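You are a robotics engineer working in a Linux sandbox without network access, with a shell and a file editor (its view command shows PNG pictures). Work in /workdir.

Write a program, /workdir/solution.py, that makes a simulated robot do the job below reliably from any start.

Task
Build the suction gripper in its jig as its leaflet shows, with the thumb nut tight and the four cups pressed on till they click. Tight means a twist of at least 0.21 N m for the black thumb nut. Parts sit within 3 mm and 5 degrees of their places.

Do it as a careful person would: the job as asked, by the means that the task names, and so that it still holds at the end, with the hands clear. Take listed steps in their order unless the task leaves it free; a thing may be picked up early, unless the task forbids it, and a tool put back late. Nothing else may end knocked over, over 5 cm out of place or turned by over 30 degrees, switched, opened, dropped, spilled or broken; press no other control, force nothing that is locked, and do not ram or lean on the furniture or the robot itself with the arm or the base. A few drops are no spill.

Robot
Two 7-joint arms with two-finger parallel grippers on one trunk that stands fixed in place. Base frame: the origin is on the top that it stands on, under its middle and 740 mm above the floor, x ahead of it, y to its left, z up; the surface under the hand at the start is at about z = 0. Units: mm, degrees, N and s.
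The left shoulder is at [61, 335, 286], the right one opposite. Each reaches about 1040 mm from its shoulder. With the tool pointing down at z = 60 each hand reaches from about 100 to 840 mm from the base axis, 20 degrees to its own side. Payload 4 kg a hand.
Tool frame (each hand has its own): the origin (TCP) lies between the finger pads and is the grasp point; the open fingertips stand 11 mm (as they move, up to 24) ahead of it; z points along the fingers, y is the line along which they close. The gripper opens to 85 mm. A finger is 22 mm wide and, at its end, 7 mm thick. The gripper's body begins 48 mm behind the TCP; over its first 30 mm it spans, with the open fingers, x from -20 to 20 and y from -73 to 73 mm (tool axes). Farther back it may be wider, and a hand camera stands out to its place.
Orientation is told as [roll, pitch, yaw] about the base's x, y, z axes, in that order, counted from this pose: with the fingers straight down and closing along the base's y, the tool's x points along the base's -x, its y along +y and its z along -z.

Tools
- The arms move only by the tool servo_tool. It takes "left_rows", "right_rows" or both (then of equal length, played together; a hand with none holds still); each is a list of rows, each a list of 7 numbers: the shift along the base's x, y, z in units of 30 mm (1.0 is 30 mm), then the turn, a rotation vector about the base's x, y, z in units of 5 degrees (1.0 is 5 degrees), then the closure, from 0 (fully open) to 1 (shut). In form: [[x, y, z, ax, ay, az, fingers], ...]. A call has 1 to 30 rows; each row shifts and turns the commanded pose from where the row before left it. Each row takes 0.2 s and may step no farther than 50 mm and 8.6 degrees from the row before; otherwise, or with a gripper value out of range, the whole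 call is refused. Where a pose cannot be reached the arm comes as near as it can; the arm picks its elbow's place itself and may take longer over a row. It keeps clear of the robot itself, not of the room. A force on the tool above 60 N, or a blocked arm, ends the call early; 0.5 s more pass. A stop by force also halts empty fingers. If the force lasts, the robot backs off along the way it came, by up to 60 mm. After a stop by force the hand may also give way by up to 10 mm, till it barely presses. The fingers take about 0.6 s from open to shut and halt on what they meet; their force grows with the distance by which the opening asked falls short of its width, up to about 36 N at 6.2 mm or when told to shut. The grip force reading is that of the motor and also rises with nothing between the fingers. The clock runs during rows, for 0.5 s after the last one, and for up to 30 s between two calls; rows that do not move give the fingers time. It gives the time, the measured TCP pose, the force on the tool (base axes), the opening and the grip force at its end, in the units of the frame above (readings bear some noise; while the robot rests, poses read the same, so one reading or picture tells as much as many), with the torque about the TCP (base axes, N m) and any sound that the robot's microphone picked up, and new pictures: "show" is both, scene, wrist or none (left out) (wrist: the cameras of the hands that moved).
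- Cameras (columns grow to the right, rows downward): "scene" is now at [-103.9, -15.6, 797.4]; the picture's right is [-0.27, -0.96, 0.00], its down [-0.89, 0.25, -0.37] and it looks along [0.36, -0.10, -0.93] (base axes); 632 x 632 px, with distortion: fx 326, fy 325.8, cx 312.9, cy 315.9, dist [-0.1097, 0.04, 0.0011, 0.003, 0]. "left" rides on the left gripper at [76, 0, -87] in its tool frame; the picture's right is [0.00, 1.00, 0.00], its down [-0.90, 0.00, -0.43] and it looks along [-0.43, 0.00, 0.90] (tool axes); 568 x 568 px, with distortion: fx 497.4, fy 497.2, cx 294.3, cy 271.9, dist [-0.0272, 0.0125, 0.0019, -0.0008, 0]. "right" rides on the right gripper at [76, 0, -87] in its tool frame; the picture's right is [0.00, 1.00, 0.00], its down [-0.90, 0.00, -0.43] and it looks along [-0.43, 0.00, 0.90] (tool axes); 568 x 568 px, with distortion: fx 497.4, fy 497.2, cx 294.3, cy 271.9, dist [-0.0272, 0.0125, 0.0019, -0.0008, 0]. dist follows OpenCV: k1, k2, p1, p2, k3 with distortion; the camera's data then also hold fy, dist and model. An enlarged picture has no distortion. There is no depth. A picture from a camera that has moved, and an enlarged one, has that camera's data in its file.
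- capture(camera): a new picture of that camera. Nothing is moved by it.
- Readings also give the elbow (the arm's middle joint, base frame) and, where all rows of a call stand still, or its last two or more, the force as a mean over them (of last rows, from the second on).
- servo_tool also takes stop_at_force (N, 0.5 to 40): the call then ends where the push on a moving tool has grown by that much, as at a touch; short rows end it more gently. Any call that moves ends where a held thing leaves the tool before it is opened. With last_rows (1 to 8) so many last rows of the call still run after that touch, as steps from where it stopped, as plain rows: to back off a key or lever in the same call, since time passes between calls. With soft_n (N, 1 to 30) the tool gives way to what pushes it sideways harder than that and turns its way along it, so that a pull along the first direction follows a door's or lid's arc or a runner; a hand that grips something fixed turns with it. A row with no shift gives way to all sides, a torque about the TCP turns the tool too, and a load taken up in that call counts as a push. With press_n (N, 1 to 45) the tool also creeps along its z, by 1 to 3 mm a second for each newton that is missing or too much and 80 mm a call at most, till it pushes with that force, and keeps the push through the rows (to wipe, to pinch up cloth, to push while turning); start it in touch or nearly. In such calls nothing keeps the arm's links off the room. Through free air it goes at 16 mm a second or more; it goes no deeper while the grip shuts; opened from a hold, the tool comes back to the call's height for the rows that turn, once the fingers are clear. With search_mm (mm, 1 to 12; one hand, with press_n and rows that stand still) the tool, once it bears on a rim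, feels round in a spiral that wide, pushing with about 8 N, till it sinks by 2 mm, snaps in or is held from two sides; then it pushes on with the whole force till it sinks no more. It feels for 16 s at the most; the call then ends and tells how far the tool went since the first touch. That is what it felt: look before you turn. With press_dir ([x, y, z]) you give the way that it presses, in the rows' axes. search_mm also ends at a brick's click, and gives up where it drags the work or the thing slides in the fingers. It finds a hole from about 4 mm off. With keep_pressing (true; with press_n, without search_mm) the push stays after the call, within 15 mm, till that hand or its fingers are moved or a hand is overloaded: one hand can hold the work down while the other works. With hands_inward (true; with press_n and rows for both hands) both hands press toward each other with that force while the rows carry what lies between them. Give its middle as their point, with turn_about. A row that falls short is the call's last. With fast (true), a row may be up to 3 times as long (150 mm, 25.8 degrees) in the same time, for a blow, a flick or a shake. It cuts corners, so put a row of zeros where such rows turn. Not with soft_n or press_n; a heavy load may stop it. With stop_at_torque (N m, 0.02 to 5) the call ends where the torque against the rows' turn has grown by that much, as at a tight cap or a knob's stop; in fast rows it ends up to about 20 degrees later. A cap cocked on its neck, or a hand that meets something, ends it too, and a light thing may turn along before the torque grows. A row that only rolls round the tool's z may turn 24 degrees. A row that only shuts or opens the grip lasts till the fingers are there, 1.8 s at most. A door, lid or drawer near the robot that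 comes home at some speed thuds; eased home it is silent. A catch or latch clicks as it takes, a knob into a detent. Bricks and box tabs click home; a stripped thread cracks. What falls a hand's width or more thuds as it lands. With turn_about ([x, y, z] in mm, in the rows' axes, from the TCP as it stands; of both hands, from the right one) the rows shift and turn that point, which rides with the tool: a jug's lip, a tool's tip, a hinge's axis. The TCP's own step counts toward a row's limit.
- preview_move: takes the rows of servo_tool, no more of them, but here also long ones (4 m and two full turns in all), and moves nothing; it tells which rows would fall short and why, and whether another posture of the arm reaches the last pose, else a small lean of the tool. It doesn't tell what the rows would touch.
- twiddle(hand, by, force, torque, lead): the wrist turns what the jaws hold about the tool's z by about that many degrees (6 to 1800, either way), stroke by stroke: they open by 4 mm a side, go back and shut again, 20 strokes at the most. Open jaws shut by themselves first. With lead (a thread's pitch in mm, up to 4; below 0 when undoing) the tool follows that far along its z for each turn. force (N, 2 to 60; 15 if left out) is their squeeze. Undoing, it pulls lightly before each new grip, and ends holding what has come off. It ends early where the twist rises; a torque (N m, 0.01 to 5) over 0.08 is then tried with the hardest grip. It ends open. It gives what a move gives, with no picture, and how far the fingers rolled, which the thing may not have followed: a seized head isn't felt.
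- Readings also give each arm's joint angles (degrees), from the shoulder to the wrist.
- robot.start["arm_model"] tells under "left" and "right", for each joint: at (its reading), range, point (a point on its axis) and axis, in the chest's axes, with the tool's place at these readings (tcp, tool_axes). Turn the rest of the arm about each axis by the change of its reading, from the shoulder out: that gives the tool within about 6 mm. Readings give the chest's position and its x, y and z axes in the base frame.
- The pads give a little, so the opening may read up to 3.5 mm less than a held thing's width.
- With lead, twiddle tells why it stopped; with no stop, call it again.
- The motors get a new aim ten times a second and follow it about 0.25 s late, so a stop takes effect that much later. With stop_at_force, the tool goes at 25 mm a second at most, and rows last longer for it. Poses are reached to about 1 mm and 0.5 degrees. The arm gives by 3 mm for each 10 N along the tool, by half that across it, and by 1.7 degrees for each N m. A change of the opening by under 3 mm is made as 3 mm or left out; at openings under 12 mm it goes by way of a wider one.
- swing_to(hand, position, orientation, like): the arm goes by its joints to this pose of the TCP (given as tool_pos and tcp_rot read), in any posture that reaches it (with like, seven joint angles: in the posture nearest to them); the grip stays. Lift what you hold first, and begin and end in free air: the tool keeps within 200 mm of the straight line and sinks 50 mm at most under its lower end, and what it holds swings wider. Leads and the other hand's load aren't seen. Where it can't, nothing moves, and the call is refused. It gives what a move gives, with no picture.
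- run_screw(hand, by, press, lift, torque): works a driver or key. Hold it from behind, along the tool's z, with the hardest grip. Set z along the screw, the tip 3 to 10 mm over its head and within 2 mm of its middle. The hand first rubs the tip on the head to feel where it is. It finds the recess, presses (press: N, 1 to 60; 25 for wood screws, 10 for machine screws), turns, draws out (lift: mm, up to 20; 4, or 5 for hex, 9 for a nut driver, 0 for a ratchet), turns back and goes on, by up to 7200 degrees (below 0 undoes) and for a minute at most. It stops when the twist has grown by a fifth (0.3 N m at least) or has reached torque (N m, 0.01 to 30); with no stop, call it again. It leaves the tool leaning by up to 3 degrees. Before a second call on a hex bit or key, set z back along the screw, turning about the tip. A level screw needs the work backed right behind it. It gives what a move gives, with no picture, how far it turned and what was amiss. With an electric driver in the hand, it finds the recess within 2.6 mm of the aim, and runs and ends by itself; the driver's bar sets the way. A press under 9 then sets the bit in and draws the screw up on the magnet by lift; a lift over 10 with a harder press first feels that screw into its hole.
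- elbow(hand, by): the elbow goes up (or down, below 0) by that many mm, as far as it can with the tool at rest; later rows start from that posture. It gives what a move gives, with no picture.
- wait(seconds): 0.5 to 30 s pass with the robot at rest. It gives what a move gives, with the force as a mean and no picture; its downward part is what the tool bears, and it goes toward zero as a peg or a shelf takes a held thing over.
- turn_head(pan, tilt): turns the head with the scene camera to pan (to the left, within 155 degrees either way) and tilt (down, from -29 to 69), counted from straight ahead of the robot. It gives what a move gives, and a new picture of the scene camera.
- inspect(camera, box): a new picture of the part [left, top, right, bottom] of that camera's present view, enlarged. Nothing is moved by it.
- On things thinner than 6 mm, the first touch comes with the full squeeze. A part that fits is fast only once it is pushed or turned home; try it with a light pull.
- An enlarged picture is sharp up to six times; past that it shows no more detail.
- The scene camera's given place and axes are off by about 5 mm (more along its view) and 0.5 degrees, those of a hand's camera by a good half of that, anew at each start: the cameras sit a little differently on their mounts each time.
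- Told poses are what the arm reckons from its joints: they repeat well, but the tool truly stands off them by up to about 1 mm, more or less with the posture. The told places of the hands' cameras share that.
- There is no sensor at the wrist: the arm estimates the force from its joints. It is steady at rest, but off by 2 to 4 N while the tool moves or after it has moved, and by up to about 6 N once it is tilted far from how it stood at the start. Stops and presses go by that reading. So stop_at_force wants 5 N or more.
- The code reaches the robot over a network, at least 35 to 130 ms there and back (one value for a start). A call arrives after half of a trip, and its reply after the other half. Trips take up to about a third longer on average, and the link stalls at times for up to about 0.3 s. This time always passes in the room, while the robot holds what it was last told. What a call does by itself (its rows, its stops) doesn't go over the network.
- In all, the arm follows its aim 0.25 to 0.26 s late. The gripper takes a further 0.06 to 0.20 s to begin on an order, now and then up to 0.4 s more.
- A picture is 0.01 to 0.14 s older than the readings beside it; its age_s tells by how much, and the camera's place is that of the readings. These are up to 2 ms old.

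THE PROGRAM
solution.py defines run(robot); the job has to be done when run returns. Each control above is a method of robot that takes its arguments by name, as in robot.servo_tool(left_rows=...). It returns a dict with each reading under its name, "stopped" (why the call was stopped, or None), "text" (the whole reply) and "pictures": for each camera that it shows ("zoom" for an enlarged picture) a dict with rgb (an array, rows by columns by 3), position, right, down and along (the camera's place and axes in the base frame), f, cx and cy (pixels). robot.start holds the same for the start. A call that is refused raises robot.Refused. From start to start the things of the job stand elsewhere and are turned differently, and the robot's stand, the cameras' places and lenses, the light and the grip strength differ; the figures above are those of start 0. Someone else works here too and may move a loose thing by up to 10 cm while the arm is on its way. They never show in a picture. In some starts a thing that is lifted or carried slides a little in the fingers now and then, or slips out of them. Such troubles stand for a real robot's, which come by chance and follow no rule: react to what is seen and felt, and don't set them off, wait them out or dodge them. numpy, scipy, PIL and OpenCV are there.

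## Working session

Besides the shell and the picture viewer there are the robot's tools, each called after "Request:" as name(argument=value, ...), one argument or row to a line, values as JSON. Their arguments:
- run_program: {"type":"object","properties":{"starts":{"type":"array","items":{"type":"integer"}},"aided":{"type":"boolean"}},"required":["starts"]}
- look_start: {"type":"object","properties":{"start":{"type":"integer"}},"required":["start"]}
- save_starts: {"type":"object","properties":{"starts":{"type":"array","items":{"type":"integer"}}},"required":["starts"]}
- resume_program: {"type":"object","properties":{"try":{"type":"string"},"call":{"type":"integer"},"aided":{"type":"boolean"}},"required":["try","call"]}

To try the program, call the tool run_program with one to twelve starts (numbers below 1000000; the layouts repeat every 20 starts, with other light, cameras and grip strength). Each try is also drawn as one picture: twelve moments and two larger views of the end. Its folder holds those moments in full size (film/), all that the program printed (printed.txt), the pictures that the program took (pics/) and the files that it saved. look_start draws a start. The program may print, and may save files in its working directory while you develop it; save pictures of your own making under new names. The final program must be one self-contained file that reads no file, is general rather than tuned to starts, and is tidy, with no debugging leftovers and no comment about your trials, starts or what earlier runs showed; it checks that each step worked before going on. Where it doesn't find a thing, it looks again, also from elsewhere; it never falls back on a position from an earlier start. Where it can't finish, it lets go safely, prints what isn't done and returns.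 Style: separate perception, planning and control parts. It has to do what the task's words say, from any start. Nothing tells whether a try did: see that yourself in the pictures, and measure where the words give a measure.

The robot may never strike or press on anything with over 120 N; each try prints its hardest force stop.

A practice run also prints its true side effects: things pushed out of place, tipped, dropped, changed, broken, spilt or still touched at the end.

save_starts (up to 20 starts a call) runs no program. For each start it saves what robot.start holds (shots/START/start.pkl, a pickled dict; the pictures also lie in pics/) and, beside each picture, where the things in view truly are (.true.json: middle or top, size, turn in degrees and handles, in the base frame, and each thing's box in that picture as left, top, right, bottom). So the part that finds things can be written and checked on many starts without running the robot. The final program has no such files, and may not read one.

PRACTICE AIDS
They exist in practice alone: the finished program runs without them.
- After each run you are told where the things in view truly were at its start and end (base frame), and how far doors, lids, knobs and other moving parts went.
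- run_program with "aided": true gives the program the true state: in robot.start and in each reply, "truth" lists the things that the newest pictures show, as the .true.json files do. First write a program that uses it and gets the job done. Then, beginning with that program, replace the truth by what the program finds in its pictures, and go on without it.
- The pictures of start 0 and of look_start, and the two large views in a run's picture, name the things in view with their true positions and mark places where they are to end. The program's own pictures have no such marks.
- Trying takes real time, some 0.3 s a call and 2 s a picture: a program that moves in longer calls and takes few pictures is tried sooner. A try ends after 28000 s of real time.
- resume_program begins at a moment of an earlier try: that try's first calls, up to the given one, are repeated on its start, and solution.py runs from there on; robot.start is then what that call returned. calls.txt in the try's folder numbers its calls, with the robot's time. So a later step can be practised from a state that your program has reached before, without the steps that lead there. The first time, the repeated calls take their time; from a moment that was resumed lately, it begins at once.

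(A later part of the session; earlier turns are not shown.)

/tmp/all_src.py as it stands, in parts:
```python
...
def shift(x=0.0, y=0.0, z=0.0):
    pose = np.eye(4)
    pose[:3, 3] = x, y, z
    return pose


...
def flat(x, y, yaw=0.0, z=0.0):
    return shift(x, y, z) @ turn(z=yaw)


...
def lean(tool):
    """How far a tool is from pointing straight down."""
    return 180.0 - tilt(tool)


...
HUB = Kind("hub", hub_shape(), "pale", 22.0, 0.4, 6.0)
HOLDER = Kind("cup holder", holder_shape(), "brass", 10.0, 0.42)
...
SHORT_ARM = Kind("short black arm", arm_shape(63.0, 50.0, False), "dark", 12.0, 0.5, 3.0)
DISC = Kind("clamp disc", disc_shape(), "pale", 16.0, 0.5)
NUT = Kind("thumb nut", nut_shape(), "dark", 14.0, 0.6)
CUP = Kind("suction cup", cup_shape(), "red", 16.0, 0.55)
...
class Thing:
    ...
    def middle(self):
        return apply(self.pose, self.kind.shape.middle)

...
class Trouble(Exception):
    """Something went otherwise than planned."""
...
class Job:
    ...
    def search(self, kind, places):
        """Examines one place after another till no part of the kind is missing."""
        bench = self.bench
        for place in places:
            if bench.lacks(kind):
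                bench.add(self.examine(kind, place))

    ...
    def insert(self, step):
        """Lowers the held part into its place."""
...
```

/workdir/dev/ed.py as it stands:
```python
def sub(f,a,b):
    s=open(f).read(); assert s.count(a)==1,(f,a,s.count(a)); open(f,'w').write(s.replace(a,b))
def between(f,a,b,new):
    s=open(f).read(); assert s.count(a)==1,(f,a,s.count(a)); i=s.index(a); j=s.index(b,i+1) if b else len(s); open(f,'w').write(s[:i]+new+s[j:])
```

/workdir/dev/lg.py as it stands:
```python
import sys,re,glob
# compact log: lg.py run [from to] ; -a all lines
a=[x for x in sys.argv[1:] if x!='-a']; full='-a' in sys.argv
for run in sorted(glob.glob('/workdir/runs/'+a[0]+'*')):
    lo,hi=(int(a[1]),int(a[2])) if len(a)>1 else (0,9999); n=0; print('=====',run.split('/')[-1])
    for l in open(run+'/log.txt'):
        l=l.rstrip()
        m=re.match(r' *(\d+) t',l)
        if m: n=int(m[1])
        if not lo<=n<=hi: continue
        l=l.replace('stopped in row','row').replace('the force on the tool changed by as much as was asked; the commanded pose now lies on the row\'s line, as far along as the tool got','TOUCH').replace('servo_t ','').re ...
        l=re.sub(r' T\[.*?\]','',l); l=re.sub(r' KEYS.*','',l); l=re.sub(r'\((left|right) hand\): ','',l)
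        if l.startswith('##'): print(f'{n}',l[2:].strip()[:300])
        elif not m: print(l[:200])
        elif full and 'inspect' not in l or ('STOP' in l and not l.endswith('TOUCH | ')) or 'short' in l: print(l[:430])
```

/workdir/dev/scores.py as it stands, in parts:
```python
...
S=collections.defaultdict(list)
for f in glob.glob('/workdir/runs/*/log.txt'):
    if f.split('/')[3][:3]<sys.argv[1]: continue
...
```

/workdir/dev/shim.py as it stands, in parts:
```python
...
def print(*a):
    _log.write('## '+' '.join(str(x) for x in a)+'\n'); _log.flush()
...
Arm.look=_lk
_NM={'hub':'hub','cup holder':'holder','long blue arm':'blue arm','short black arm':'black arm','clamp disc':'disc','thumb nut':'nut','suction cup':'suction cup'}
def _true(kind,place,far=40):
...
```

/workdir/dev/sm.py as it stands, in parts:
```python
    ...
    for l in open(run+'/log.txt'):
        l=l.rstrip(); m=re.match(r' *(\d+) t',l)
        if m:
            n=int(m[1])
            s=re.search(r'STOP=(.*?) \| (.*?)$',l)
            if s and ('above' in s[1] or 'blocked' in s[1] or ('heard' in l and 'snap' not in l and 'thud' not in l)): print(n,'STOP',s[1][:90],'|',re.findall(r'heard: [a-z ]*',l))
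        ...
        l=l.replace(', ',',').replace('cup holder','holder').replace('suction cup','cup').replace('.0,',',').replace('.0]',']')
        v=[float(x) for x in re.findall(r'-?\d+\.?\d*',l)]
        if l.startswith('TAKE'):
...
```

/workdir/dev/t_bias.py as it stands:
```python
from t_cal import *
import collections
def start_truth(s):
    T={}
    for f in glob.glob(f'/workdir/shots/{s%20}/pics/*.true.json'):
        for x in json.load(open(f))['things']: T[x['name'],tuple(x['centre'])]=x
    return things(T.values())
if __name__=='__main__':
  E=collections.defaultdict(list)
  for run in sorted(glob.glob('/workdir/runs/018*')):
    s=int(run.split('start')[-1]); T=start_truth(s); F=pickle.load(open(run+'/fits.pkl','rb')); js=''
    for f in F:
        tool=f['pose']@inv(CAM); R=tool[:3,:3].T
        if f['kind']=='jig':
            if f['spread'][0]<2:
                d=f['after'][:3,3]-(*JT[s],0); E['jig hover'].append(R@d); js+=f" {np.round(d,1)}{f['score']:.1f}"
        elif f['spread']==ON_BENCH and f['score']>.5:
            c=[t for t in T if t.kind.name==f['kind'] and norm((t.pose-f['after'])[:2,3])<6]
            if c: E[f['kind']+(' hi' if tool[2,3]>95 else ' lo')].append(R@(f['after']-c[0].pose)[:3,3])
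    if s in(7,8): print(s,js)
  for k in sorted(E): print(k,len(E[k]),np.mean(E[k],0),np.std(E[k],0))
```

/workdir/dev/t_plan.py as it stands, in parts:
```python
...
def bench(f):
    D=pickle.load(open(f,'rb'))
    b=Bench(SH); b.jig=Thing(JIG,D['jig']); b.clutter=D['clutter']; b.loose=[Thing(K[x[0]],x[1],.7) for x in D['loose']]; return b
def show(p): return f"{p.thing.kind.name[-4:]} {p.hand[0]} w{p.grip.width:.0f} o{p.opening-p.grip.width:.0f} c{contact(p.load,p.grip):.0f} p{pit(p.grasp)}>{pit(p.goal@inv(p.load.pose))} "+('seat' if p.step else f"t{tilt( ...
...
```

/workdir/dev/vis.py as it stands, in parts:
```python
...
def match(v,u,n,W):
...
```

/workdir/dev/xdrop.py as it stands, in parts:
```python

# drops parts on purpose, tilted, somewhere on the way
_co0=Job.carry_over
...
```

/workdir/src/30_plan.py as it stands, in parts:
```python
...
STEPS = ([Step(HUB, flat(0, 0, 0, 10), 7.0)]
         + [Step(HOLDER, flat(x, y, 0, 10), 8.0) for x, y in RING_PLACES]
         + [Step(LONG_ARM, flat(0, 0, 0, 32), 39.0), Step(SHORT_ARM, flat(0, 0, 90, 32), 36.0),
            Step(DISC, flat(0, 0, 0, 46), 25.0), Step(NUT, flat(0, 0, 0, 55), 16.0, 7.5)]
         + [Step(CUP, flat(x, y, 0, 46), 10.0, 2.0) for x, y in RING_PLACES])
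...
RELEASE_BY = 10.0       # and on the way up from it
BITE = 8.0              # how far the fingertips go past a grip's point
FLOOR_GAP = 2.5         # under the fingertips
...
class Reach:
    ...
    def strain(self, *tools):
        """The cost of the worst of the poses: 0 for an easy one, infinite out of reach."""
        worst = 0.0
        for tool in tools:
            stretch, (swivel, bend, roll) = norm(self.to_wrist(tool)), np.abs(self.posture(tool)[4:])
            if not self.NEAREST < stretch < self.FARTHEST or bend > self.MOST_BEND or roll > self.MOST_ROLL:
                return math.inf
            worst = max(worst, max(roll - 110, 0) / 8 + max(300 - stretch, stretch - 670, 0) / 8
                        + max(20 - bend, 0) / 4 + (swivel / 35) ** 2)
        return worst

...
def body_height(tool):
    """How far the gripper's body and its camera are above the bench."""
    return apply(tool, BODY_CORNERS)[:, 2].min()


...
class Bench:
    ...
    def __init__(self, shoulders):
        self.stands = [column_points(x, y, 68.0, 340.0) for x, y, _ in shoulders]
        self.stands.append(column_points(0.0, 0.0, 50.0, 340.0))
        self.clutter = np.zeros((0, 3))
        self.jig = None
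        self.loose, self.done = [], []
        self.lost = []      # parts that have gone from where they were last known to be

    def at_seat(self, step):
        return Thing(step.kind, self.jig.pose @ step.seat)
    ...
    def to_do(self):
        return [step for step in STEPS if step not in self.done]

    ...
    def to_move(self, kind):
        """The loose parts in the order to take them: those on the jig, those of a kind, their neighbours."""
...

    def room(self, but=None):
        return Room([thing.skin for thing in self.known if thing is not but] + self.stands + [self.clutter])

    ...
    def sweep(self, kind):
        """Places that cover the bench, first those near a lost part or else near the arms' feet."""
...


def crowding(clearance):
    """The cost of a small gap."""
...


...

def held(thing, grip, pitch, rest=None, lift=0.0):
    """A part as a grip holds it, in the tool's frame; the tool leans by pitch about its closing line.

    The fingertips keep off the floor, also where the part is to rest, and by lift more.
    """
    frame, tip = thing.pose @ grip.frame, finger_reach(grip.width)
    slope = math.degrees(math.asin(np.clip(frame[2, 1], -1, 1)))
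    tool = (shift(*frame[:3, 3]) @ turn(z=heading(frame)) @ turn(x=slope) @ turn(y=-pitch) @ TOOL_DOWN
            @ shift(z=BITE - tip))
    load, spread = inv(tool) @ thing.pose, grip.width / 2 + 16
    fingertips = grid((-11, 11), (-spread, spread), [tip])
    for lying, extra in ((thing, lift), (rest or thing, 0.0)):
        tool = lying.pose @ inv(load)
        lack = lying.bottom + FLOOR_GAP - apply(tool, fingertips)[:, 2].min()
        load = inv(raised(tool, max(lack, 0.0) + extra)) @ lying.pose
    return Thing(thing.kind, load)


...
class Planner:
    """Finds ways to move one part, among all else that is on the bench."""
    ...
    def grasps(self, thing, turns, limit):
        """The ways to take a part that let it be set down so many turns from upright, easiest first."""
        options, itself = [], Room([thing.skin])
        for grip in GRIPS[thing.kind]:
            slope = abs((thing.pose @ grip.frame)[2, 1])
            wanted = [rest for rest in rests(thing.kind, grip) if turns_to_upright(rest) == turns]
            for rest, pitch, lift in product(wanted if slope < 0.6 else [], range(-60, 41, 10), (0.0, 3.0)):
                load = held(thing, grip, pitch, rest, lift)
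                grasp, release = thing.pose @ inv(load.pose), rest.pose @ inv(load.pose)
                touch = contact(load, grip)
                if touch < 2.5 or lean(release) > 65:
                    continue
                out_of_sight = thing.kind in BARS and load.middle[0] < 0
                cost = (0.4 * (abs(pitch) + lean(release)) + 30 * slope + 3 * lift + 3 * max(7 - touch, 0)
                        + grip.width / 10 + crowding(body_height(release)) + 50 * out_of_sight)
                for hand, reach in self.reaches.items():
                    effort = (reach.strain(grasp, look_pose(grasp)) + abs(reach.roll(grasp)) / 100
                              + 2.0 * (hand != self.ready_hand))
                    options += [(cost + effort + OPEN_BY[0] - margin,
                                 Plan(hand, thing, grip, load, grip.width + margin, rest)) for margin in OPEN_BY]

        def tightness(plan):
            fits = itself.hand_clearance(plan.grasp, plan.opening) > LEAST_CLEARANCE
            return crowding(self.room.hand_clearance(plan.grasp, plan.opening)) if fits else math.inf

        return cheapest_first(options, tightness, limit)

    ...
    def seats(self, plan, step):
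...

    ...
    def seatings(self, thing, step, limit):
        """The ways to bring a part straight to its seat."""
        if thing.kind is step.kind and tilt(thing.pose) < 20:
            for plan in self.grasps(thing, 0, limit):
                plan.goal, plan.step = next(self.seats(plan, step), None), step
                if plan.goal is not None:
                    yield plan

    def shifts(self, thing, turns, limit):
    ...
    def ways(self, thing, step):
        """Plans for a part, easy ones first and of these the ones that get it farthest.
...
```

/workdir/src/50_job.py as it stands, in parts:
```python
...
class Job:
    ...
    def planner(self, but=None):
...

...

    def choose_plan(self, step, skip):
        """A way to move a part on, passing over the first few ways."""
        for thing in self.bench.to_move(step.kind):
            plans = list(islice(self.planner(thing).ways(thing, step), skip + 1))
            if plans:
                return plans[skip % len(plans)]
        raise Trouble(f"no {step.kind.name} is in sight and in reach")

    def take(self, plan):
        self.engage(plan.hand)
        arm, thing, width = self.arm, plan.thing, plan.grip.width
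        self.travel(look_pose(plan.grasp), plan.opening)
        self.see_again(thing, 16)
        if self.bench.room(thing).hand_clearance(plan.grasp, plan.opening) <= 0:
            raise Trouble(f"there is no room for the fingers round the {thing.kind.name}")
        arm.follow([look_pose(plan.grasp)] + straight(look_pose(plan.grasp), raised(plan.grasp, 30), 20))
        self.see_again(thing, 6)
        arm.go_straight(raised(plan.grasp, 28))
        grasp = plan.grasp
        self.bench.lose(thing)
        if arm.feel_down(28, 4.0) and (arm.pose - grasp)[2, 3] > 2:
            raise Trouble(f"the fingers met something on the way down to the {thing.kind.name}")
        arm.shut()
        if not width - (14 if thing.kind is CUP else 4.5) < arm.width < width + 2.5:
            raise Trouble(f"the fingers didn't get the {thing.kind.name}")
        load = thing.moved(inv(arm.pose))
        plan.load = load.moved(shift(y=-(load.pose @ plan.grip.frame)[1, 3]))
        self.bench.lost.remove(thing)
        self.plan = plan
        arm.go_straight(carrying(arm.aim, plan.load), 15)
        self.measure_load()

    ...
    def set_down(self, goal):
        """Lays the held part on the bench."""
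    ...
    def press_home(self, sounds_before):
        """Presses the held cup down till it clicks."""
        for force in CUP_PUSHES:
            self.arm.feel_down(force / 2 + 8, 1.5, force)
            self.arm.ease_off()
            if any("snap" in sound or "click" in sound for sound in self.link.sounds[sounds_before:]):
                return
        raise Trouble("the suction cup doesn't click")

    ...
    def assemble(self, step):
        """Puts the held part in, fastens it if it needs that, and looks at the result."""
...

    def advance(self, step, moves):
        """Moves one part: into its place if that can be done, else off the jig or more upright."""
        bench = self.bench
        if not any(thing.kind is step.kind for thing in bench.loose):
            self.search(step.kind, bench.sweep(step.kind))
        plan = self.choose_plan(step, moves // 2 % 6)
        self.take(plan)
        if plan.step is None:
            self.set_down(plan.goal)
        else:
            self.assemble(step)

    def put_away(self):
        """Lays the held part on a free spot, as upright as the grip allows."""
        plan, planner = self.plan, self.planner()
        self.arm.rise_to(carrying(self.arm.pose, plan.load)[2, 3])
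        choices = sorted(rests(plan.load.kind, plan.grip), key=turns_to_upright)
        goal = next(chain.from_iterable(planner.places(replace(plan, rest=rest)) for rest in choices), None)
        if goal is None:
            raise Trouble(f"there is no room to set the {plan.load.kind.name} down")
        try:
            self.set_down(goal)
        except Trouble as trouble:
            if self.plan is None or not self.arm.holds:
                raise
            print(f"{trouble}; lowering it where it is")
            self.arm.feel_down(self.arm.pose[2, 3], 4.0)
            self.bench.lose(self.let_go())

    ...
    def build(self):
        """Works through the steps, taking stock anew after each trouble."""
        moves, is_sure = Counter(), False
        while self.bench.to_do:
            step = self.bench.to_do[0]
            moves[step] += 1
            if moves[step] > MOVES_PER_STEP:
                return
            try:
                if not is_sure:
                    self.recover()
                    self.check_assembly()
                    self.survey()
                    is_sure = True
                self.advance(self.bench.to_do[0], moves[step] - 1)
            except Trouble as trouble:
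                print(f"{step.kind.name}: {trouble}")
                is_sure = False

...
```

```bash
cd /workdir; cat > dev/ev.py <<'E'
# events only: ev.py RUN
import sys,re,glob
for run in sorted(glob.glob('/workdir/runs/'+sys.argv[1]+'*'),key=lambda r:(r.split('start')[0],int(r.split('start')[-1]))):
    print('=====',run.split('/')[-1]); n=0; out=[]
    for l in open(run+'/log.txt'):
        l=l.rstrip(); m=re.match(r' *(\d+) t',l)
        if m:
            n=int(m[1]); s=re.search(r'STOP=(.*?) \| (.*?)$',l)
            if s and ('above' in s[1] or 'blocked' in s[1] or 'out of reach' in l): out.append(f'{n} STOP {s[1][:60]} {s[2][:60]}')
            if 'heard' in l and 'snap' not in l and 'thud' not in l: out.append(f'{n} '+l[l.index('heard'):][:50])
            continue
        l=l[3:] if l.startswith('##') else l
        for a,b in ((', ',','),('cup holder','holder'),('suction cup','cup'),('short black arm','sarm'),('long blue arm','larm'),('thumb ',''),('clamp ',''),('.0,',','),('.0]',']'),('TRUE ','T'),('tilt ','t'),('pitch ','p'),('open 18.0 ',''),('touch ','c')): l=l.replace(a,b)
        v=[float(x) for x in re.findall(r'-?\d+\.?\d*',l)]; w=l.split()[0] if l.split() else ''
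        if w=='TAKE':
            if ' TO ' in l or ' t0 ' not in l or 'open' in l or abs(v[-1])>20: out.append(f'{n} '+re.sub(r'TO \[.*?\]','>',l))
        elif w=='GUESS':
            g=re.search(r'\[\((.*?)\)',l); last='' 
            if not g: out.append(f'{n} noguess '+l[6:l.index(']')+1]+' '+l[l.index(' T'):l.index(' cpu')])
            else: last=l[l.rindex(' T'):l.index(' cpu')]
        elif w=='LOCATED': out.append(f'{n} '+re.sub(r' cpu.*| bottom \S+','',l).replace('LOCATED','LOC')+(last if 'NONE' in l else ''))
        elif w=='SURVEY':
            if 'MISSING' in l: out.append(f'{n} MISSING')
        elif w in('CAL','LINED','PLACE','AGAIN','HELD','GAP','SEARCH','DOUBT'):
            if w=='CAL' and v[-1]<.62 or w=='DOUBT' and v[0]>1 or w=='AGAIN' and ('GONE' in l or v[0]<.5 or len(v)>4 and max(map(abs,v[4:7]))>3) or w=='HELD' and (v[0]<.36 or max(map(abs,v[1:7]))>3 or len(v)>8 and max(map(abs,v[8:11]))>3.6) or w=='SEARCH' and v[-1]>1.8: out.append(f'{n} {l}')
        elif 'on purpose' not in l: out.append(f'{n} {l}')
    print('\n'.join(x[:170] for x in out))
E
python3 dev/ev.py 023
```

```text
===== 023_start12
61 DROP holder [160,-186,112] t28
106 LOC holder s0.60 [119.2,-196,9.4] t91 Td[-0.2,0,0.6] t90
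176 TAKE holder [119,-196,9] t91 left c8 p30 > t0 p-61
194 TIGHT route 6.1
259 DROP larm [325,-95,120] t6
271 DOUBT holder 3 s0.06 d[1.3,0.2,-2.4] t1.6  Td[13.9,0.2,-3] t62
298 LOC holder s0.53 [384.5,-99.4,30.8] t61 Td[-0.5,-0.6,-0.8] t62
317 LOC larm s0.65 [352.9,-91.6,25.2] t74 Td[-1.9,-0.4,1.8] t70
317 TAKE larm [353,-92,25] t74 left open 9.0 c229 p0 > t90 p0
339 TAKE holder [385,-99,31] t61 left c10 p30 > t0 p-31
348 AGAIN holder s0.60 moved[2.4,0.4,0] Td[-3.5,-1.2,-0.7] t60
395 TAKE larm [385,125,11] t90 left c244 p30 > t90 p-60
424 TAKE larm [430,-325,79] t90 right c89 p30 > t0 p-60
459 larm: the part has slipped out of the right hand
494 LOC larm s0.85 [355.9,156.3,7.3] t0 Td[-0.9,-0.3,-0.3] t0
537 HELD sarm s0.84 moved[0.2,-0.3,3] [-0,-3.3,-0.1] t3.4 Td[-0.4,-0.7,-0.1] t3
562 DROP disc [428,-191,93] t8
592 LOC disc s0.82 [426.6,-193.8,4.8] t1 Td[-0.6,-0.2,0.2] t180
662 AGAIN cup GONE Td[16.2,57.1,0] t0
662 cup: the cup isn't where it was
692 LOC cup s0.76 [491,208.1,14.9] t1 Td[-1,-1.1,0.1] t0
711 DROP cup [351,-183,104] t15
743 LOC cup s0.67 [370.9,-172.9,24.7] t87 Td[0.1,-0.1,0.3] t86
743 TAKE cup [371,-173,25] t87 left c11 p0 > t90 p3
806 TAKE cup [325,110,16] t90 right c14 p30 > t0 p-60
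821 HELD cup s0.75 moved[-1.8,-0.3,3.2] [-0,5,-0] t85.0 Td[0.5,0,-0.9] t86
868 cpu 242
===== 023_start13
37 DROP hub [273,174,119] t6
60 LOC hub s0.68 [273.9,177.6,29.7] t1 Td[-0.9,-0.6,1.3] t0
96 DROP holder [195,-268,114] t44
134 LOC cup s0.85 [148.5,-94.2,14.4] t0 Td[0.5,0.2,0.6] t0
152 LOC holder s0.79 [156.4,-125.7,23.2] t0 Td[0.6,-0.3,-0.2] t0
182 DROP holder [313,-206,113] t35
216 LOC holder s0.65 [301.8,-161.4,9.5] t89 Td[0.2,-0.6,0.5] t90
258 TAKE cup [330,-149,15] t0 left c17 p0 > t0 p0
274 TAKE holder [302,-161,9] t89 left c17 p0 > t90 p-1
291 TAKE holder [265,-164,10] t90 right c8 p30 > t0 p-60
341 DROP holder [220,226,111] t24
369 LOC holder s0.58 [203,200.1,9.9] t91 Td[-0,-1.1,0.1] t90
392 LOC disc s0.77 [269.6,192,4.9] t1 Td[-0.6,-1,0.1] t0
392 TAKE holder [203,200,10] t91 left c5 p30 > t0 p-61
464 DROP larm [347,75,111] t11
502 LOC larm s0.68 [343.3,82.2,31.9] t56 Td[0.7,-0.2,1.1] t125
502 TAKE larm [343,82,32] t56 right c163 p-25 > t90 p55
518 larm: the fingers met something on the way down to the larm
551 LOC larm s0.81 [355.6,94.4,24.2] t91 Td[-0.6,-1.4,-0.2] t91
551 TAKE larm [356,94,24] t91 left c246 p0 > t90 p-2
573 TAKE larm [430,256,11] t90 left c244 p30 > t90 p-60
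601 TAKE larm [205,-179,79] t90 left c89 p30 > t0 p-60
667 DROP sarm [377,93,111] t7
700 LOC sarm s0.84 [377.3,132.8,6.8] t179 Td[0.7,0.2,0.2] t180
700 TAKE sarm [377,133,7] t179 left open 9.0 c89 p30 > t90 p-60
729 TAKE sarm [400,-224,63] t90 right c79 p40 > t0 p-50
816 DROP disc [284,152,93] t12
846 LOC disc s0.82 [287.7,145.4,4.9] t2 Td[-0.7,-1.4,0.1] t0
970 cpu 312
===== 023_start19
29 MISSING
58 DROP holder [184,73,113] t33
98 LOC holder s0.70 [183.7,60.5,10.5] t89 Td[0.3,0.5,-0.5] t90
98 MISSING
166 TAKE holder [184,60,10] t89 left c8 p40 > t0 p-49
211 DROP holder [341,-96,112] t22
250 LOC holder s0.86 [344,-104.2,23.5] t0 Td[0,0.2,-0.5] t0
250 MISSING
261 DROP holder [355,80,114] t38
301 LOC holder s0.65 [432.6,26.9,9.9] t91 Td[-0.6,0.1,0.1] t90
301 MISSING
301 TAKE holder [433,27,10] t91 right c11 p0 > t90 p-1
323 TAKE holder [160,44,10] t90 left c8 p30 > t0 p-60
446 LOC disc NONE TNone
464 LOC disc s0.89 [144.6,457.3,3.3] t2 Td[0.4,0.7,1.7] t0
464 TAKE disc [145,457,4] t0 right c3 p-60 seat
491 DROP disc [238,289,95] t9
536 LOC disc s0.85 [237.5,290.4,4.3] t1 Td[0.5,0.6,0.7] t0
605 DROP cup [383,-5,105] t32
628 LOC cup s0.72 [418,-21.6,15.3] t86 Td[0,0.6,-0.3] t86
643 DROP cup [477,201,104] t17
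675 LOC cup s0.75 [502.4,184,15.2] t87 Td[-0.4,0,-0.2] t86
692 LOC cup s0.72 [418,-21.5,15] t86 Td[0,0.5,-0] t86
716 TAKE cup [502,184,15] t87 right c11 p0 > t90 p-3
732 TAKE cup [280,-61,16] t90 left c14 p30 > t0 p-60
749 HELD cup s0.76 moved[-2.3,0.4,2.5] [0,4.4,0] t85.6 Td[-0.2,-0.5,-0.2] t86
792 TAKE cup [418,-21,15] t86 left c14 p30 > t0 p-56
843 DROP cup [437,-82,106] t38
865 LOC cup s0.79 [576.2,-99.1,14.7] t86 Td[-0.2,0.1,0.3] t86
865 TAKE cup [576,-99,15] t86 left open 9.0 c12 p30 > t90 p26
885 TAKE cup [340,-76,16] t90 left c10 p0 > t90 p0
897 HELD cup s0.77 moved[-1,0.4,1.4] [0,-3.5,0.1] t86.5 Td[0.5,-0.3,-0.8] t87
904 TAKE cup [160,-16,16] t90 right open 9.0 c14 p30 > t0 p-60
968 cpu 193
```

```bash
cd /workdir && python3 - <<'E'
import sys; sys.path.insert(0,'dev')
from ed import *
P='src/30_plan.py'
sub(P,'''def held(thing, grip, pitch, rest=None, lift=0.0):
    """A part as a grip holds it, in the tool's frame; the tool leans by pitch about its closing line.

    The fingertips keep off the floor, also where the part is to rest, and by lift more.
    """''','''def held(thing, grip, pitch, rest=None, aside=0.0, lift=0.0):
    """A part as a grip holds it, in the tool's frame; the tool leans by pitch about its closing line.

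    The pads' middles pass the grip's point by aside. The fingertips keep off the floor, also
    where the part is to rest, and by lift more.
    """''')
sub(P,'''            @ shift(z=BITE - tip))''','''            @ shift(aside, 0.0, BITE - tip))''')
sub(P,'''            for rest, pitch, lift in product(wanted if slope < 0.6 else [], range(-60, 41, 10), (0.0, 3.0)):
                load = held(thing, grip, pitch, rest, lift)
''','''            for rest, pitch, (aside, lift) in product(wanted if slope < 0.6 else [], PITCHES, PAD_OFFSETS):
                load = held(thing, grip, pitch, rest, aside, lift)
''')
sub(P,'''                cost = (0.4 * (abs(pitch) + lean(release)) + 30 * slope + 3 * lift + 3 * max(7 - touch, 0)
                        + grip.width / 10 + crowding(body_height(release)) + 50 * out_of_sight)''','''                cost = (0.4 * (abs(pitch) + lean(release)) + 30 * slope + 0.7 * abs(aside) + 3 * lift
                        + 3 * max(7 - touch, 0) + grip.width / 10 + crowding(body_height(release))
                        + 50 * out_of_sight)''')
sub(P,'''BITE = 8.0 ''','''PITCHES = range(-60, 41, 10)    # of the tool at a grasp
PAD_OFFSETS = ((0.0, 0.0), (0.0, 3.0), (6.0, 0.0), (-6.0, 0.0))     # aside and up
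BITE = 8.0 ''')
sub(P,'''            for plan in self.grasps(thing, 0, limit):
                plan.goal, plan.step = next(self.seats(plan, step), None), step
                if plan.goal is not None:
                    yield plan''','''            for plan in self.grasps(thing, 0, limit):
                if lean(inv(plan.load.pose)) < 25:
                    plan.goal, plan.step = next(self.seats(plan, step), None), step
                    if plan.goal is not None:
                        yield plan''')
E
cat > dev/t_one.py <<'E'
from t_plan import *
f=sorted(glob.glob('/workdir/runs/023_start19/survey*.pkl'),key=lambda f:int(f.split('survey')[-1][:-4]))[0]
for kind,x,y in [(DISC,145,457),(NUT,145,457),(HOLDER,145,457),(CUP,145,457),(HUB,145,457),(DISC,150,250),(DISC,170,330),(DISC,80,100),(DISC,60,-200),(SHORT_ARM,160,420),(DISC,520,150)]:
    b=bench(f); t=Thing(kind,flat(x,y,30)); b.loose=[o for o in b.loose if norm(o.middle-t.middle)>70]+[t]; s=next(s for s in STEPS if s.kind is kind); t0=time.time()
    print(kind.name,x,y,[show(p)+f' x{p.load.middle[0]:.0f}' for p in islice(Planner(b,R,'left',t).ways(t,s),2)],round(time.time()-t0,1))
E
cd dev; python3 t_one.py; cat > /tmp/lay.py <<'E'
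import glob,json,numpy as np
for k in range(20):
    f=glob.glob(f'/workdir/shots/{k}/**/*scene*.true.json',recursive=True)[0]; T=json.load(open(f))
    T=T if isinstance(T,list) else T.get('things',T)
    o=[(t['name'][-6:],t['centre'][:2]) for t in T if min(np.hypot(t['centre'][0]-60,abs(t['centre'][1])-330),np.hypot(*t['centre'][:2])+80)<215]
    print(k,len(T),o)
E
python3 /tmp/lay.py
```

```text
clamp disc 145 457 ['disc l w34 o18 c3 p30>30 t0 x10', 'disc l w34 o18 c3 p30>30 t0 x10'] 1.0
thumb nut 145 457 [' nut l w28 o18 c6 p20>20 seat x2', ' nut l w28 o18 c6 p20>20 seat x2'] 0.4
cup holder 145 457 ['lder l w20 o18 c9 p20>20 seat x-1', 'lder l w20 o18 c9 p20>20 seat x-1'] 0.5
suction cup 145 457 [' cup l w32 o18 c17 p20>20 seat x-0', ' cup l w32 o18 c17 p20>20 seat x-0'] 0.4
hub 145 457 ['hub l w42 o18 c236 p20>20 seat x-10', 'hub l w42 o9 c236 p20>20 seat x-10'] 0.1
clamp disc 150 250 ['disc r w34 o18 c4 p0>0 seat x-6', 'disc r w34 o18 c4 p0>0 seat x-6'] 0.5
clamp disc 170 330 ['disc r w34 o18 c3 p20>20 seat x8', 'disc r w34 o18 c3 p10>10 seat x7'] 0.7
clamp disc 80 100 ['disc r w34 o18 c4 p0>0 seat x-0', 'disc r w34 o18 c4 p0>0 seat x0'] 0.4
clamp disc 60 -200 ['disc l w34 o9 c4 p0>0 seat x-0', 'disc l w34 o9 c4 p0>0 seat x-0'] 0.6
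short black arm 160 420 [' arm l w22 o18 c91 p30>30 t0 x31', ' arm l w22 o9 c91 p30>30 t0 x31'] 1.4
clamp disc 520 150 ['disc r w34 o18 c4 p0>0 seat x-0', 'disc r w34 o18 c4 p0>0 seat x-6'] 0.8
0 16 [('mb nut', [236.0, -346.0]), ('on cup', [184.0, -181.0])]
1 16 [('holder', [201.0, -249.0])]
2 16 [('er hub', [129.0, 143.0]), ('holder', [192.0, -298.0]), ('on cup', [102.0, -238.0])]
3 16 [('p disc', [207.0, 215.0]), ('on cup', [118.0, -238.0])]
4 16 [('mb nut', [116.0, -253.0]), ('on cup', [225.0, -231.0])]
5 16 [('p disc', [131.0, 151.0]), ('on cup', [120.0, -141.0])]
6 16 [('er hub', [91.0, 56.0]), ('ue arm', [171.0, 205.0]), ('on cup', [125.0, -237.0])]
7 16 [('er hub', [173.0, 248.0]), ('holder', [189.0, -264.0]), ('on cup', [88.0, 48.0])]
8 16 [('holder', [226.0, -248.0]), ('on cup', [259.0, -342.0]), ('on cup', [157.0, -145.0]), ('on cup', [57.0, -191.0])]
9 16 [('holder', [130.0, 22.0]), ('p disc', [207.0, 209.0])]
10 16 [('on cup', [110.0, 200.0]), ('on cup', [228.0, -235.0])]
11 16 [('holder', [259.0, -262.0]), ('on cup', [232.0, -351.0])]
12 16 [('holder', [165.0, -186.0]), ('ck arm', [107.0, 72.0])]
13 16 [('holder', [195.0, -260.0]), ('p disc', [266.0, 286.0])]
14 16 [('holder', [152.0, -163.0]), ('holder', [57.0, -78.0]), ('ck arm', [246.0, -277.0]), ('p disc', [206.0, 189.0]), ('on cup', [185.0, -408.0]), ('on cup', [258.0, -385.0])]
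15 16 [('p disc', [195.0, 260.0]), ('mb nut', [97.0, -238.0]), ('on cup', [241.0, -402.0])]
16 16 [('ue arm', [125.0, -7.0]), ('ck arm', [117.0, 178.0]), ('on cup', [146.0, -288.0])]
17 16 [('holder', [125.0, -262.0]), ('ue arm', [66.0, 144.0]), ('on cup', [192.0, -296.0])]
18 16 [('er hub', [176.0, 337.0]), ('p disc', [213.0, 182.0]), ('on cup', [206.0, -244.0])]
19 16 []
```

```bash
cd /workdir && python3 - <<'E'
import sys; sys.path.insert(0,'dev')
from ed import *
P,J='src/30_plan.py','src/50_job.py'
sub(P,'''        self.lost = []      # parts that have gone from where they were last known to be
''','''        self.lost = []      # parts that have gone from where they were last known to be
        self.failed = []    # the kind, hand and grasp of each move that went wrong
''')
sub(P,'''    def room(self, but=None):''','''    def doubt(self, kind, hand, grasp):
        """The cost of a grasp for being like those that went wrong."""
        changes = [inv(grasp) @ tool for other, its_hand, tool in self.failed if (other, its_hand) == (kind, hand)]
        return sum(18.0 if norm(change[:3, 3]) < 25 and np.trace(change) > 3.85 else 3.0 for change in changes)

    def room(self, but=None):''')
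sub(P,'''                              + 2.0 * (hand != self.ready_hand))''','''                              + 2.0 * (hand != self.ready_hand) + self.bench.doubt(thing.kind, hand, grasp))''')
between(J,'    def choose_plan','    def take(self','''    def choose_plan(self, step):
        plans = (plan for thing in self.bench.to_move(step.kind) for plan in self.planner(thing).ways(thing, step))
        plan = next(plans, None)
        if plan is None:
            raise Trouble(f"no {step.kind.name} is in sight and in reach")
        return plan

''')
between(J,'    def advance(self','    def put_away','''    def advance(self, step):
        """Moves one part: into its place if that can be done, else out of the way or more upright."""
        bench = self.bench
        if not any(thing.kind is step.kind for thing in bench.loose):
            self.search(step.kind, bench.sweep(step.kind))
        plan = self.choose_plan(step)
        attempt = plan.thing.kind, plan.hand, plan.grasp
        try:
            self.take(plan)
            if plan.step is None:
                self.set_down(plan.goal)
            else:
                self.assemble(step)
        except Trouble:
            bench.failed.append(attempt)
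            raise

''')
sub(J,'self.advance(self.bench.to_do[0], moves[step] - 1)','self.advance(self.bench.to_do[0])')
E
./build.sh
```

```text
2171 solution.py
```

Request:
run_program(
  starts=[14,15,16,17,18],
  aided=true,
)

```text
start 14: the program ran to its end; ended at 995 s after 423 calls; force stops 0; side effects: none; picture: runs/024_start14/film.png
truly, at the start (base frame, mm): gripper hub middle [407.0, 38.0, 31.0], turned -4.0 degrees; brass cup holder middle [401.0, -267.0, 23.0], turned -178.0 degrees; brass cup holder middle [152.0, -163.0, 23.0], turned 88.0 degrees; brass cup holder middle [57.0, -78.0, 23.0], turned 64.0 degrees; brass cup holder middle [408.0, -89.0, 23.0], turned 127.0 degrees; long blue arm middle [329.0, 173.0, 7.0], turned 25.0 degrees; short black arm middle [246.0, -277.0, 7.0], turned -71.0 degrees; clamp disc middle [206.0, 189.0, 5.0], turned -100.0 degrees; black thumb nut middle [436.0, -178.0, 7.0], turned 126.0 degrees; red suction cup middle [450.0, -348.0, 15.0], turned -122.0 degrees; red suction cup middle [185.0, -408.0, 15.0], turned 129.0 degrees; red suction cup middle [258.0, -385.0, 15.0], turned 94.0 degrees; stack light leaflet middle [583.0, -720.0, 133.0], turned -90.0 degrees; red light insert middle [395.0, -660.0, 16.0], turned 180.0 degrees; orange lens middle [345.0, -570.0, 26.0], turned 180.0 degrees; gripper leaflet middle [584.0, -100.0, 133.0], turned -90.0 degrees
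truly, at the end (base frame, mm): gripper hub middle [270.0, -100.0, 41.0], turned 90.0 degrees; brass cup holder middle [320.0, -100.0, 33.0], turned -163.0 degrees; brass cup holder middle [220.0, -100.0, 33.0], turned 142.0 degrees; short black arm middle [270.0, -101.0, 39.0], turned 0.0 degrees; black thumb nut middle [270.0, -100.0, 62.0], turned 130.0 degrees; red suction cup middle [270.0, -166.0, 62.0], turned -32.0 degrees; scrap tray middle [-230.0, 190.0, 14.0], turned 0.0 degrees; torn diaphragm middle [-200.0, 290.0, 8.0], turned 180.0 degrees; new diaphragm middle [-200.0, 380.0, 8.0], turned 180.0 degrees

start 15: the program ran to its end; ended at 1346 s after 651 calls; force stops 0; side effects: none; picture: runs/024_start15/film.png
truly, at the start (base frame, mm): gripper hub middle [216.0, 169.0, 31.0], turned -21.0 degrees; brass cup holder middle [160.0, -98.0, 23.0], turned 29.0 degrees; brass cup holder middle [199.0, 37.0, 23.0], turned 45.0 degrees; brass cup holder middle [354.0, -183.0, 23.0], turned 41.0 degrees; brass cup holder middle [446.0, -123.0, 23.0], turned -1.0 degrees; long blue arm middle [439.0, 228.0, 7.0], turned -4.0 degrees; short black arm middle [360.0, 58.0, 7.0], turned 3.0 degrees; clamp disc middle [195.0, 260.0, 5.0], turned 133.0 degrees; black thumb nut middle [97.0, -238.0, 7.0], turned -32.0 degrees; red suction cup middle [237.0, -164.0, 15.0], turned 75.0 degrees; red suction cup middle [331.0, 150.0, 15.0], turned 54.0 degrees; red suction cup middle [241.0, -402.0, 15.0], turned -118.0 degrees; red suction cup middle [446.0, -191.0, 15.0], turned -99.0 degrees; black top cover middle [405.0, -420.0, 9.0], turned 180.0 degrees; gripper leaflet middle [599.0, -115.0, 133.0], turned -84.0 degrees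; green light insert middle [305.0, -440.0, 16.0], turned 180.0 degrees
truly, at the end (base frame, mm): gripper hub middle [320.0, -50.0, 41.0], turned -90.0 degrees; brass cup holder middle [270.0, -50.0, 33.0], turned 60.0 degrees; brass cup holder middle [370.0, -50.0, 33.0], turned 5.0 degrees; brass cup holder middle [320.0, 16.0, 33.0], turned 71.0 degrees; brass cup holder middle [320.0, -116.0, 33.0], turned 14.0 degrees; long blue arm middle [321.0, -49.0, 39.0], turned -90.0 degrees; short black arm middle [360.0, 58.0, 7.0], turned 3.0 degrees; clamp disc middle [195.0, 260.0, 5.0], turned 133.0 degrees; black thumb nut middle [97.0, -238.0, 7.0], turned -32.0 degrees; red suction cup middle [237.0, -164.0, 15.0], turned 75.0 degrees; red suction cup middle [331.0, 150.0, 15.0], turned 54.0 degrees; red suction cup middle [241.0, -402.0, 15.0], turned -118.0 degrees; red suction cup middle [446.0, -191.0, 15.0], turned -99.0 degrees; orange lens middle [395.0, -520.0, 26.0], turned 180.0 degrees; black terminal base middle [285.0, -530.0, 21.0], turned 180.0 degrees; red light insert middle [445.0, -610.0, 16.0], turned 180.0 degrees

start 16: the program ran to its end; ended at 777 s after 310 calls; force stops 0; side effects: none; picture: runs/024_start16/film.png
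truly, at the start (base frame, mm): gripper hub middle [390.0, 116.0, 31.0], turned -19.0 degrees; brass cup holder middle [462.0, -172.0, 23.0], turned 62.0 degrees; brass cup holder middle [314.0, -222.0, 23.0], turned 17.0 degrees; brass cup holder middle [255.0, -185.0, 23.0], turned -23.0 degrees; brass cup holder middle [421.0, 6.0, 23.0], turned -169.0 degrees; long blue arm middle [125.0, -7.0, 7.0], turned -41.0 degrees; short black arm middle [117.0, 178.0, 7.0], turned 133.0 degrees; clamp disc middle [310.0, 146.0, 5.0], turned 156.0 degrees; black thumb nut middle [315.0, -289.0, 7.0], turned -96.0 degrees; red suction cup middle [438.0, -75.0, 15.0], turned -84.0 degrees; red suction cup middle [359.0, -358.0, 15.0], turned 41.0 degrees; red suction cup middle [405.0, -212.0, 15.0], turned 9.0 degrees; red suction cup middle [146.0, -288.0, 15.0], turned -38.0 degrees; black top cover middle [405.0, -420.0, 9.0], turned 180.0 degrees; orange lens middle [395.0, -520.0, 26.0], turned 180.0 degrees; green light insert middle [305.0, -440.0, 16.0], turned 180.0 degrees
truly, at the end (base frame, mm): gripper hub middle [320.0, -50.0, 41.0], turned 90.0 degrees; brass cup holder middle [320.0, -116.0, 33.0], turned 16.0 degrees; brass cup holder middle [320.0, 16.0, 33.0], turned -14.0 degrees; brass cup holder middle [370.0, -50.0, 33.0], turned 175.0 degrees; long blue arm middle [320.0, -50.0, 39.0], turned -90.0 degrees; short black arm middle [320.0, -50.0, 39.0], turned 1.0 degrees; clamp disc middle [320.0, -50.0, 50.0], turned 142.0 degrees; black thumb nut middle [320.0, -50.0, 62.0], turned -110.0 degrees; red suction cup middle [270.0, -50.0, 62.0], turned -69.0 degrees; red suction cup middle [370.0, -50.0, 62.0], turned 56.0 degrees; red suction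 cup middle [320.0, -116.0, 62.0], turned -7.0 degrees; red suction cup middle [320.0, 16.0, 62.0], turned -129.0 degrees; orange lens middle [395.0, -520.0, 26.0], turned 180.0 degrees; black terminal base middle [285.0, -530.0, 21.0], turned 180.0 degrees; red light insert middle [445.0, -610.0, 16.0], turned 180.0 degrees; green light insert middle [305.0, -440.0, 16.0], turned 180.0 degrees

start 17: the program ran to its end; ended at 870 s after 350 calls; force stops 0; side effects: none; picture: runs/024_start17/film.png
truly, at the start (base frame, mm): gripper hub middle [318.0, 217.0, 31.0], turned 73.0 degrees; brass cup holder middle [125.0, -262.0, 23.0], turned 14.0 degrees; brass cup holder middle [243.0, -203.0, 23.0], turned -6.0 degrees; brass cup holder middle [335.0, -255.0, 23.0], turned 149.0 degrees; brass cup holder middle [415.0, -147.0, 23.0], turned -44.0 degrees; long blue arm middle [66.0, 144.0, 7.0], turned 62.0 degrees; short black arm middle [180.0, 40.0, 7.0], turned 109.0 degrees; clamp disc middle [161.0, 140.0, 5.0], turned -3.0 degrees; black thumb nut middle [190.0, -66.0, 7.0], turned 75.0 degrees; red suction cup middle [458.0, 177.0, 15.0], turned 20.0 degrees; red suction cup middle [451.0, -89.0, 15.0], turned -136.0 degrees; red suction cup middle [164.0, -125.0, 15.0], turned 162.0 degrees; red suction cup middle [192.0, -296.0, 15.0], turned 3.0 degrees; gripper leaflet middle [627.0, -72.0, 133.0], turned -89.0 degrees; black top cover middle [405.0, -420.0, 9.0], turned 180.0 degrees; green light insert middle [305.0, -440.0, 16.0], turned 180.0 degrees
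truly, at the end (base frame, mm): gripper hub middle [320.0, -50.0, 41.0], turned 90.0 degrees; brass cup holder middle [320.0, 16.0, 33.0], turned 74.0 degrees; brass cup holder middle [320.0, -116.0, 33.0], turned 10.0 degrees; brass cup holder middle [370.0, -50.0, 33.0], turned 169.0 degrees; long blue arm middle [320.0, -50.0, 39.0], turned 90.0 degrees; short black arm middle [320.0, -50.0, 39.0], turned 0.0 degrees; clamp disc middle [321.0, -50.0, 50.0], turned -32.0 degrees; black thumb nut middle [320.0, -50.0, 62.0], turned 32.0 degrees; red suction cup middle [270.0, -50.0, 62.0], turned 20.0 degrees; red suction cup middle [370.0, -50.0, 62.0], turned -107.0 degrees; red suction cup middle [320.0, 16.0, 62.0], turned 162.0 degrees; red suction cup middle [320.0, -116.0, 62.0], turned 18.0 degrees; orange lens middle [395.0, -520.0, 26.0], turned 180.0 degrees; black terminal base middle [285.0, -530.0, 21.0], turned 180.0 degrees; red light insert middle [445.0, -610.0, 16.0], turned 180.0 degrees; green light insert middle [305.0, -440.0, 16.0], turned 180.0 degrees

start 18: the program ran to its end; ended at 1199 s after 536 calls; force stops 0; side effects: none; picture: runs/024_start18/film.png
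truly, at the start (base frame, mm): gripper hub middle [176.0, 337.0, 31.0], turned 156.0 degrees; brass cup holder middle [234.0, -190.0, 23.0], turned -30.0 degrees; brass cup holder middle [199.0, 105.0, 23.0], turned 175.0 degrees; brass cup holder middle [394.0, -204.0, 23.0], turned -152.0 degrees; brass cup holder middle [448.0, -22.0, 23.0], turned 127.0 degrees; long blue arm middle [158.0, 11.0, 7.0], turned 144.0 degrees; short black arm middle [477.0, 291.0, 7.0], turned -88.0 degrees; clamp disc middle [213.0, 182.0, 5.0], turned 99.0 degrees; black thumb nut middle [419.0, -82.0, 7.0], turned 130.0 degrees; red suction cup middle [451.0, -193.0, 15.0], turned -18.0 degrees; red suction cup middle [337.0, 204.0, 15.0], turned -53.0 degrees; red suction cup middle [194.0, -98.0, 15.0], turned -142.0 degrees; red suction cup middle [206.0, -244.0, 15.0], turned -30.0 degrees; gripper leaflet middle [619.0, 55.0, 133.0], turned -89.0 degrees; black top cover middle [405.0, -320.0, 9.0], turned 180.0 degrees; green light insert middle [305.0, -340.0, 16.0], turned 180.0 degrees
truly, at the end (base frame, mm): gripper hub middle [320.0, 50.0, 41.0], turned -90.0 degrees; brass cup holder middle [370.0, 49.0, 33.0], turned 70.0 degrees; brass cup holder middle [320.0, 116.0, 33.0], turned 162.0 degrees; brass cup holder middle [320.0, -16.0, 33.0], turned -124.0 degrees; brass cup holder middle [270.0, 50.0, 33.0], turned 112.0 degrees; long blue arm middle [320.0, 50.0, 39.0], turned 91.0 degrees; short black arm middle [320.0, 50.0, 39.0], turned 0.0 degrees; clamp disc middle [320.0, 50.0, 50.0], turned 85.0 degrees; black thumb nut middle [320.0, 50.0, 62.0], turned 114.0 degrees; red suction cup middle [370.0, 49.0, 62.0], turned 28.0 degrees; red suction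 cup middle [320.0, -16.0, 62.0], turned -113.0 degrees; red suction cup middle [320.0, 116.0, 62.0], turned -140.0 degrees; red suction cup middle [270.0, 50.0, 62.0], turned 30.0 degrees; red light insert middle [445.0, -510.0, 16.0], turned 180.0 degrees; orange lens middle [395.0, -420.0, 26.0], turned 180.0 degrees; black terminal base middle [285.0, -430.0, 21.0], turned 180.0 degrees
```

```bash
cd /workdir; python3 dev/ev.py 024 | head -120; python3 dev/lg.py 024_start14 415 430 -a | cut -c1-200
```

```text
===== 024_start14
29 MISSING
300 LOC cup NONE TNone
323 LOC cup NONE T([203,-468,15],0)
338 LOC cup NONE TNone
352 noguess cup at [220,290,15]  TNone
365 LOC cup NONE TNone
384 LOC cup NONE T([270,-166,62],0)
400 TIGHT route 5.8
407 LOC cup NONE TNone
407 TIGHT route 0.0
407 cup: the right arm has no clear way
408 TIGHT route 0.0
408 cup: the right arm has no clear way
409 TIGHT route 0.0
409 cup: the right arm has no clear way
410 TIGHT route 0.0
410 cup: the right arm has no clear way
411 TIGHT route 0.0
411 cup: the right arm has no clear way
412 TIGHT route 0.0
412 cup: the right arm has no clear way
413 TIGHT route 0.0
413 cup: the right arm has no clear way
414 TIGHT route 0.0
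414 cup: the right arm has no clear way
415 TIGHT route 0.0
415 cup: the right arm has no clear way
416 TIGHT route 0.0
416 cup: the right arm has no clear way
417 TIGHT route 0.0
417 cup: the right arm has no clear way
418 TIGHT route 0.0
418 cup: the right arm has no clear way
419 TIGHT route 0.0
419 cup: the right arm has no clear way
420 TIGHT route 0.0
420 cup: the right arm has no clear way
420 not done: cup
421 TIGHT route 0.0
421 withdrawing: the right arm has no clear way
422 TIGHT route 0.0
422 withdrawing: the right arm has no clear way
423 TIGHT route 0.0
423 withdrawing: the right arm has no clear way
423 cpu 115
===== 024_start15
60 holder: the part has slipped out of the left hand
89 LOC holder s0.67 [186,-27.1,9.6] t91 Td[0,0.1,0.4] t90
103 holder: the part has slipped out of the right hand
134 LOC holder s0.60 [167.6,27.3,9.9] t91 Td[1.4,0.7,0.1] t90
157 LOC holder s0.64 [185.6,-28.2,10.1] t90 Td[0.4,1.2,-0.1] t90
203 TAKE holder [186,-28,10] t90 right c12 p0 > t90 p0
219 TAKE holder [235,174,10] t90 right c8 p30 > t0 p-60
281 TAKE holder [168,27,10] t91 right c17 p0 > t90 p1
297 TAKE holder [205,129,10] t90 right c8 p30 > t0 p-60
309 holder: the part has slipped out of the right hand
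343 LOC holder s0.65 [241.9,122.9,10.3] t89 Td[1.1,1.1,-0.3] t90
343 TAKE holder [242,123,10] t89 left c8 p30 > t0 p-59
418 AGAIN larm GONE Td[-39.1,58.4,0] t0
418 larm: the larm isn't where it was
454 LOC larm s0.87 [396.3,284.7,7] t1 Td[1.7,0.3,0] t0
481 sarm: no sarm is in sight and in reach
488 sarm: no sarm is in sight and in reach
501 sarm: no sarm is in sight and in reach
514 sarm: no sarm is in sight and in reach
527 sarm: no sarm is in sight and in reach
541 sarm: no sarm is in sight and in reach
554 sarm: no sarm is in sight and in reach
567 sarm: no sarm is in sight and in reach
581 sarm: no sarm is in sight and in reach
594 sarm: no sarm is in sight and in reach
607 sarm: no sarm is in sight and in reach
621 sarm: no sarm is in sight and in reach
634 sarm: no sarm is in sight and in reach
648 sarm: no sarm is in sight and in reach
648 not done: sarm,disc,nut,cup,cup,cup,cup
651 cpu 248
===== 024_start16
213 SEARCH GAP [0.1,0.9,6.9]
310 cpu 50
===== 024_start17
70 holder: the holder has slid too far in the hand
350 cpu 50
===== 024_start18
76 holder: the part has slipped out of the left hand
112 LOC holder s0.66 [202.3,-190.4,9.5] t91 Td[0.7,-0.6,0.5] t90
124 holder: the part has slipped out of the right hand
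151 LOC holder s0.81 [393.4,-193.7,23.6] t0 Td[-0.4,-0.3,-0.6] t0
168 LOC holder s0.65 [203.5,-190.5,9.4] t89 Td[-0.5,-0.5,0.6] t90
215 TAKE holder [204,-190,9] t89 left open 9.0 c17 p0 > t90 p-1
235 TAKE holder [310,-159,10] t90 left c8 p30 > t0 p-60
255 holder: the part has slipped out of the left hand
290 LOC holder s0.64 [355.9,-217.2,9.3] t91 Td[1.1,0.2,0.7] t90
290 TAKE holder [356,-217,9] t91 left c11 p0 > t90 p-1
306 TAKE holder [265,-159,10] t90 left c8 p30 > t0 p-60
536 cpu 129
===== 024_start14
415 t985 n3 d[0.0,0.0,0.0] r  p[53.8,146.5,159.6] r[0.2,-15.0,19.9] F[0.0,0.1,-1.4] w84.7 j[-4,98,21,51,86] e652
415 TIGHT route 0.0
415 suction cup: the right arm has no clear way
416 t986 n3 d[0.0,0.0,0.0] r  p[53.8,146.5,159.6] r[0.2,-15.0,19.9] F[-0.1,0.1,-1.4] w84.7 j[-4,98,21,51,86] e652
416 TIGHT route 0.0
416 suction cup: the right arm has no clear way
417 t987 n3 d[0.0,0.0,0.0] r  p[53.8,146.5,159.6] r[0.2,-14.9,19.9] F[0.0,0.1,-1.4] w84.7 j[-4,98,21,51,86] e652
417 TIGHT route 0.0
417 suction cup: the right arm has no clear way
418 t988 n3 d[0.0,0.0,0.0] r  p[53.8,146.5,159.6] r[0.2,-15.0,19.9] F[0.0,0.1,-1.4] w84.7 j[-4,98,21,51,86] e652
418 TIGHT route 0.0
418 suction cup: the right arm has no clear way
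419 t990 n3 d[0.0,0.0,0.0] r  p[53.8,146.5,159.6] r[0.2,-14.9,19.9] F[-0.1,0.2,-1.4] w84.7 j[-4,98,21,51,86] e652
419 TIGHT route 0.0
419 suction cup: the right arm has no clear way
420 t991 n3 d[0.0,0.0,0.0] r  p[53.8,146.5,159.6] r[0.2,-15.0,19.9] F[0.0,0.1,-1.3] w84.7 j[-4,98,21,51,86] e652
420 TIGHT route 0.0
420 suction cup: the right arm has no clear way
420 not done: suction cup
421 t992 n3 d[0.0,0.0,0.0] r  p[53.8,146.5,159.6] r[0.2,-15.0,19.9] F[0.0,0.1,-1.3] w84.7 j[-4,98,21,51,86] e652
421 TIGHT route 0.0
421 withdrawing: the right arm has no clear way
422 t993 n3 d[0.0,0.0,0.0] r  p[53.8,146.5,159.6] r[0.2,-14.9,19.9] F[0.0,0.1,-1.5] w84.7 j[-4,98,21,51,86] e652
422 TIGHT route 0.0
422 withdrawing: the right arm has no clear way
423 t995 n3 d[0.0,0.0,0.0] r  p[53.8,146.5,159.6] r[0.2,-15.0,19.9] F[0.0,0.1,-1.5] w84.7 j[-4,98,21,51,86] e652
423 TIGHT route 0.0
423 withdrawing: the right arm has no clear way
423 cpu 115
```

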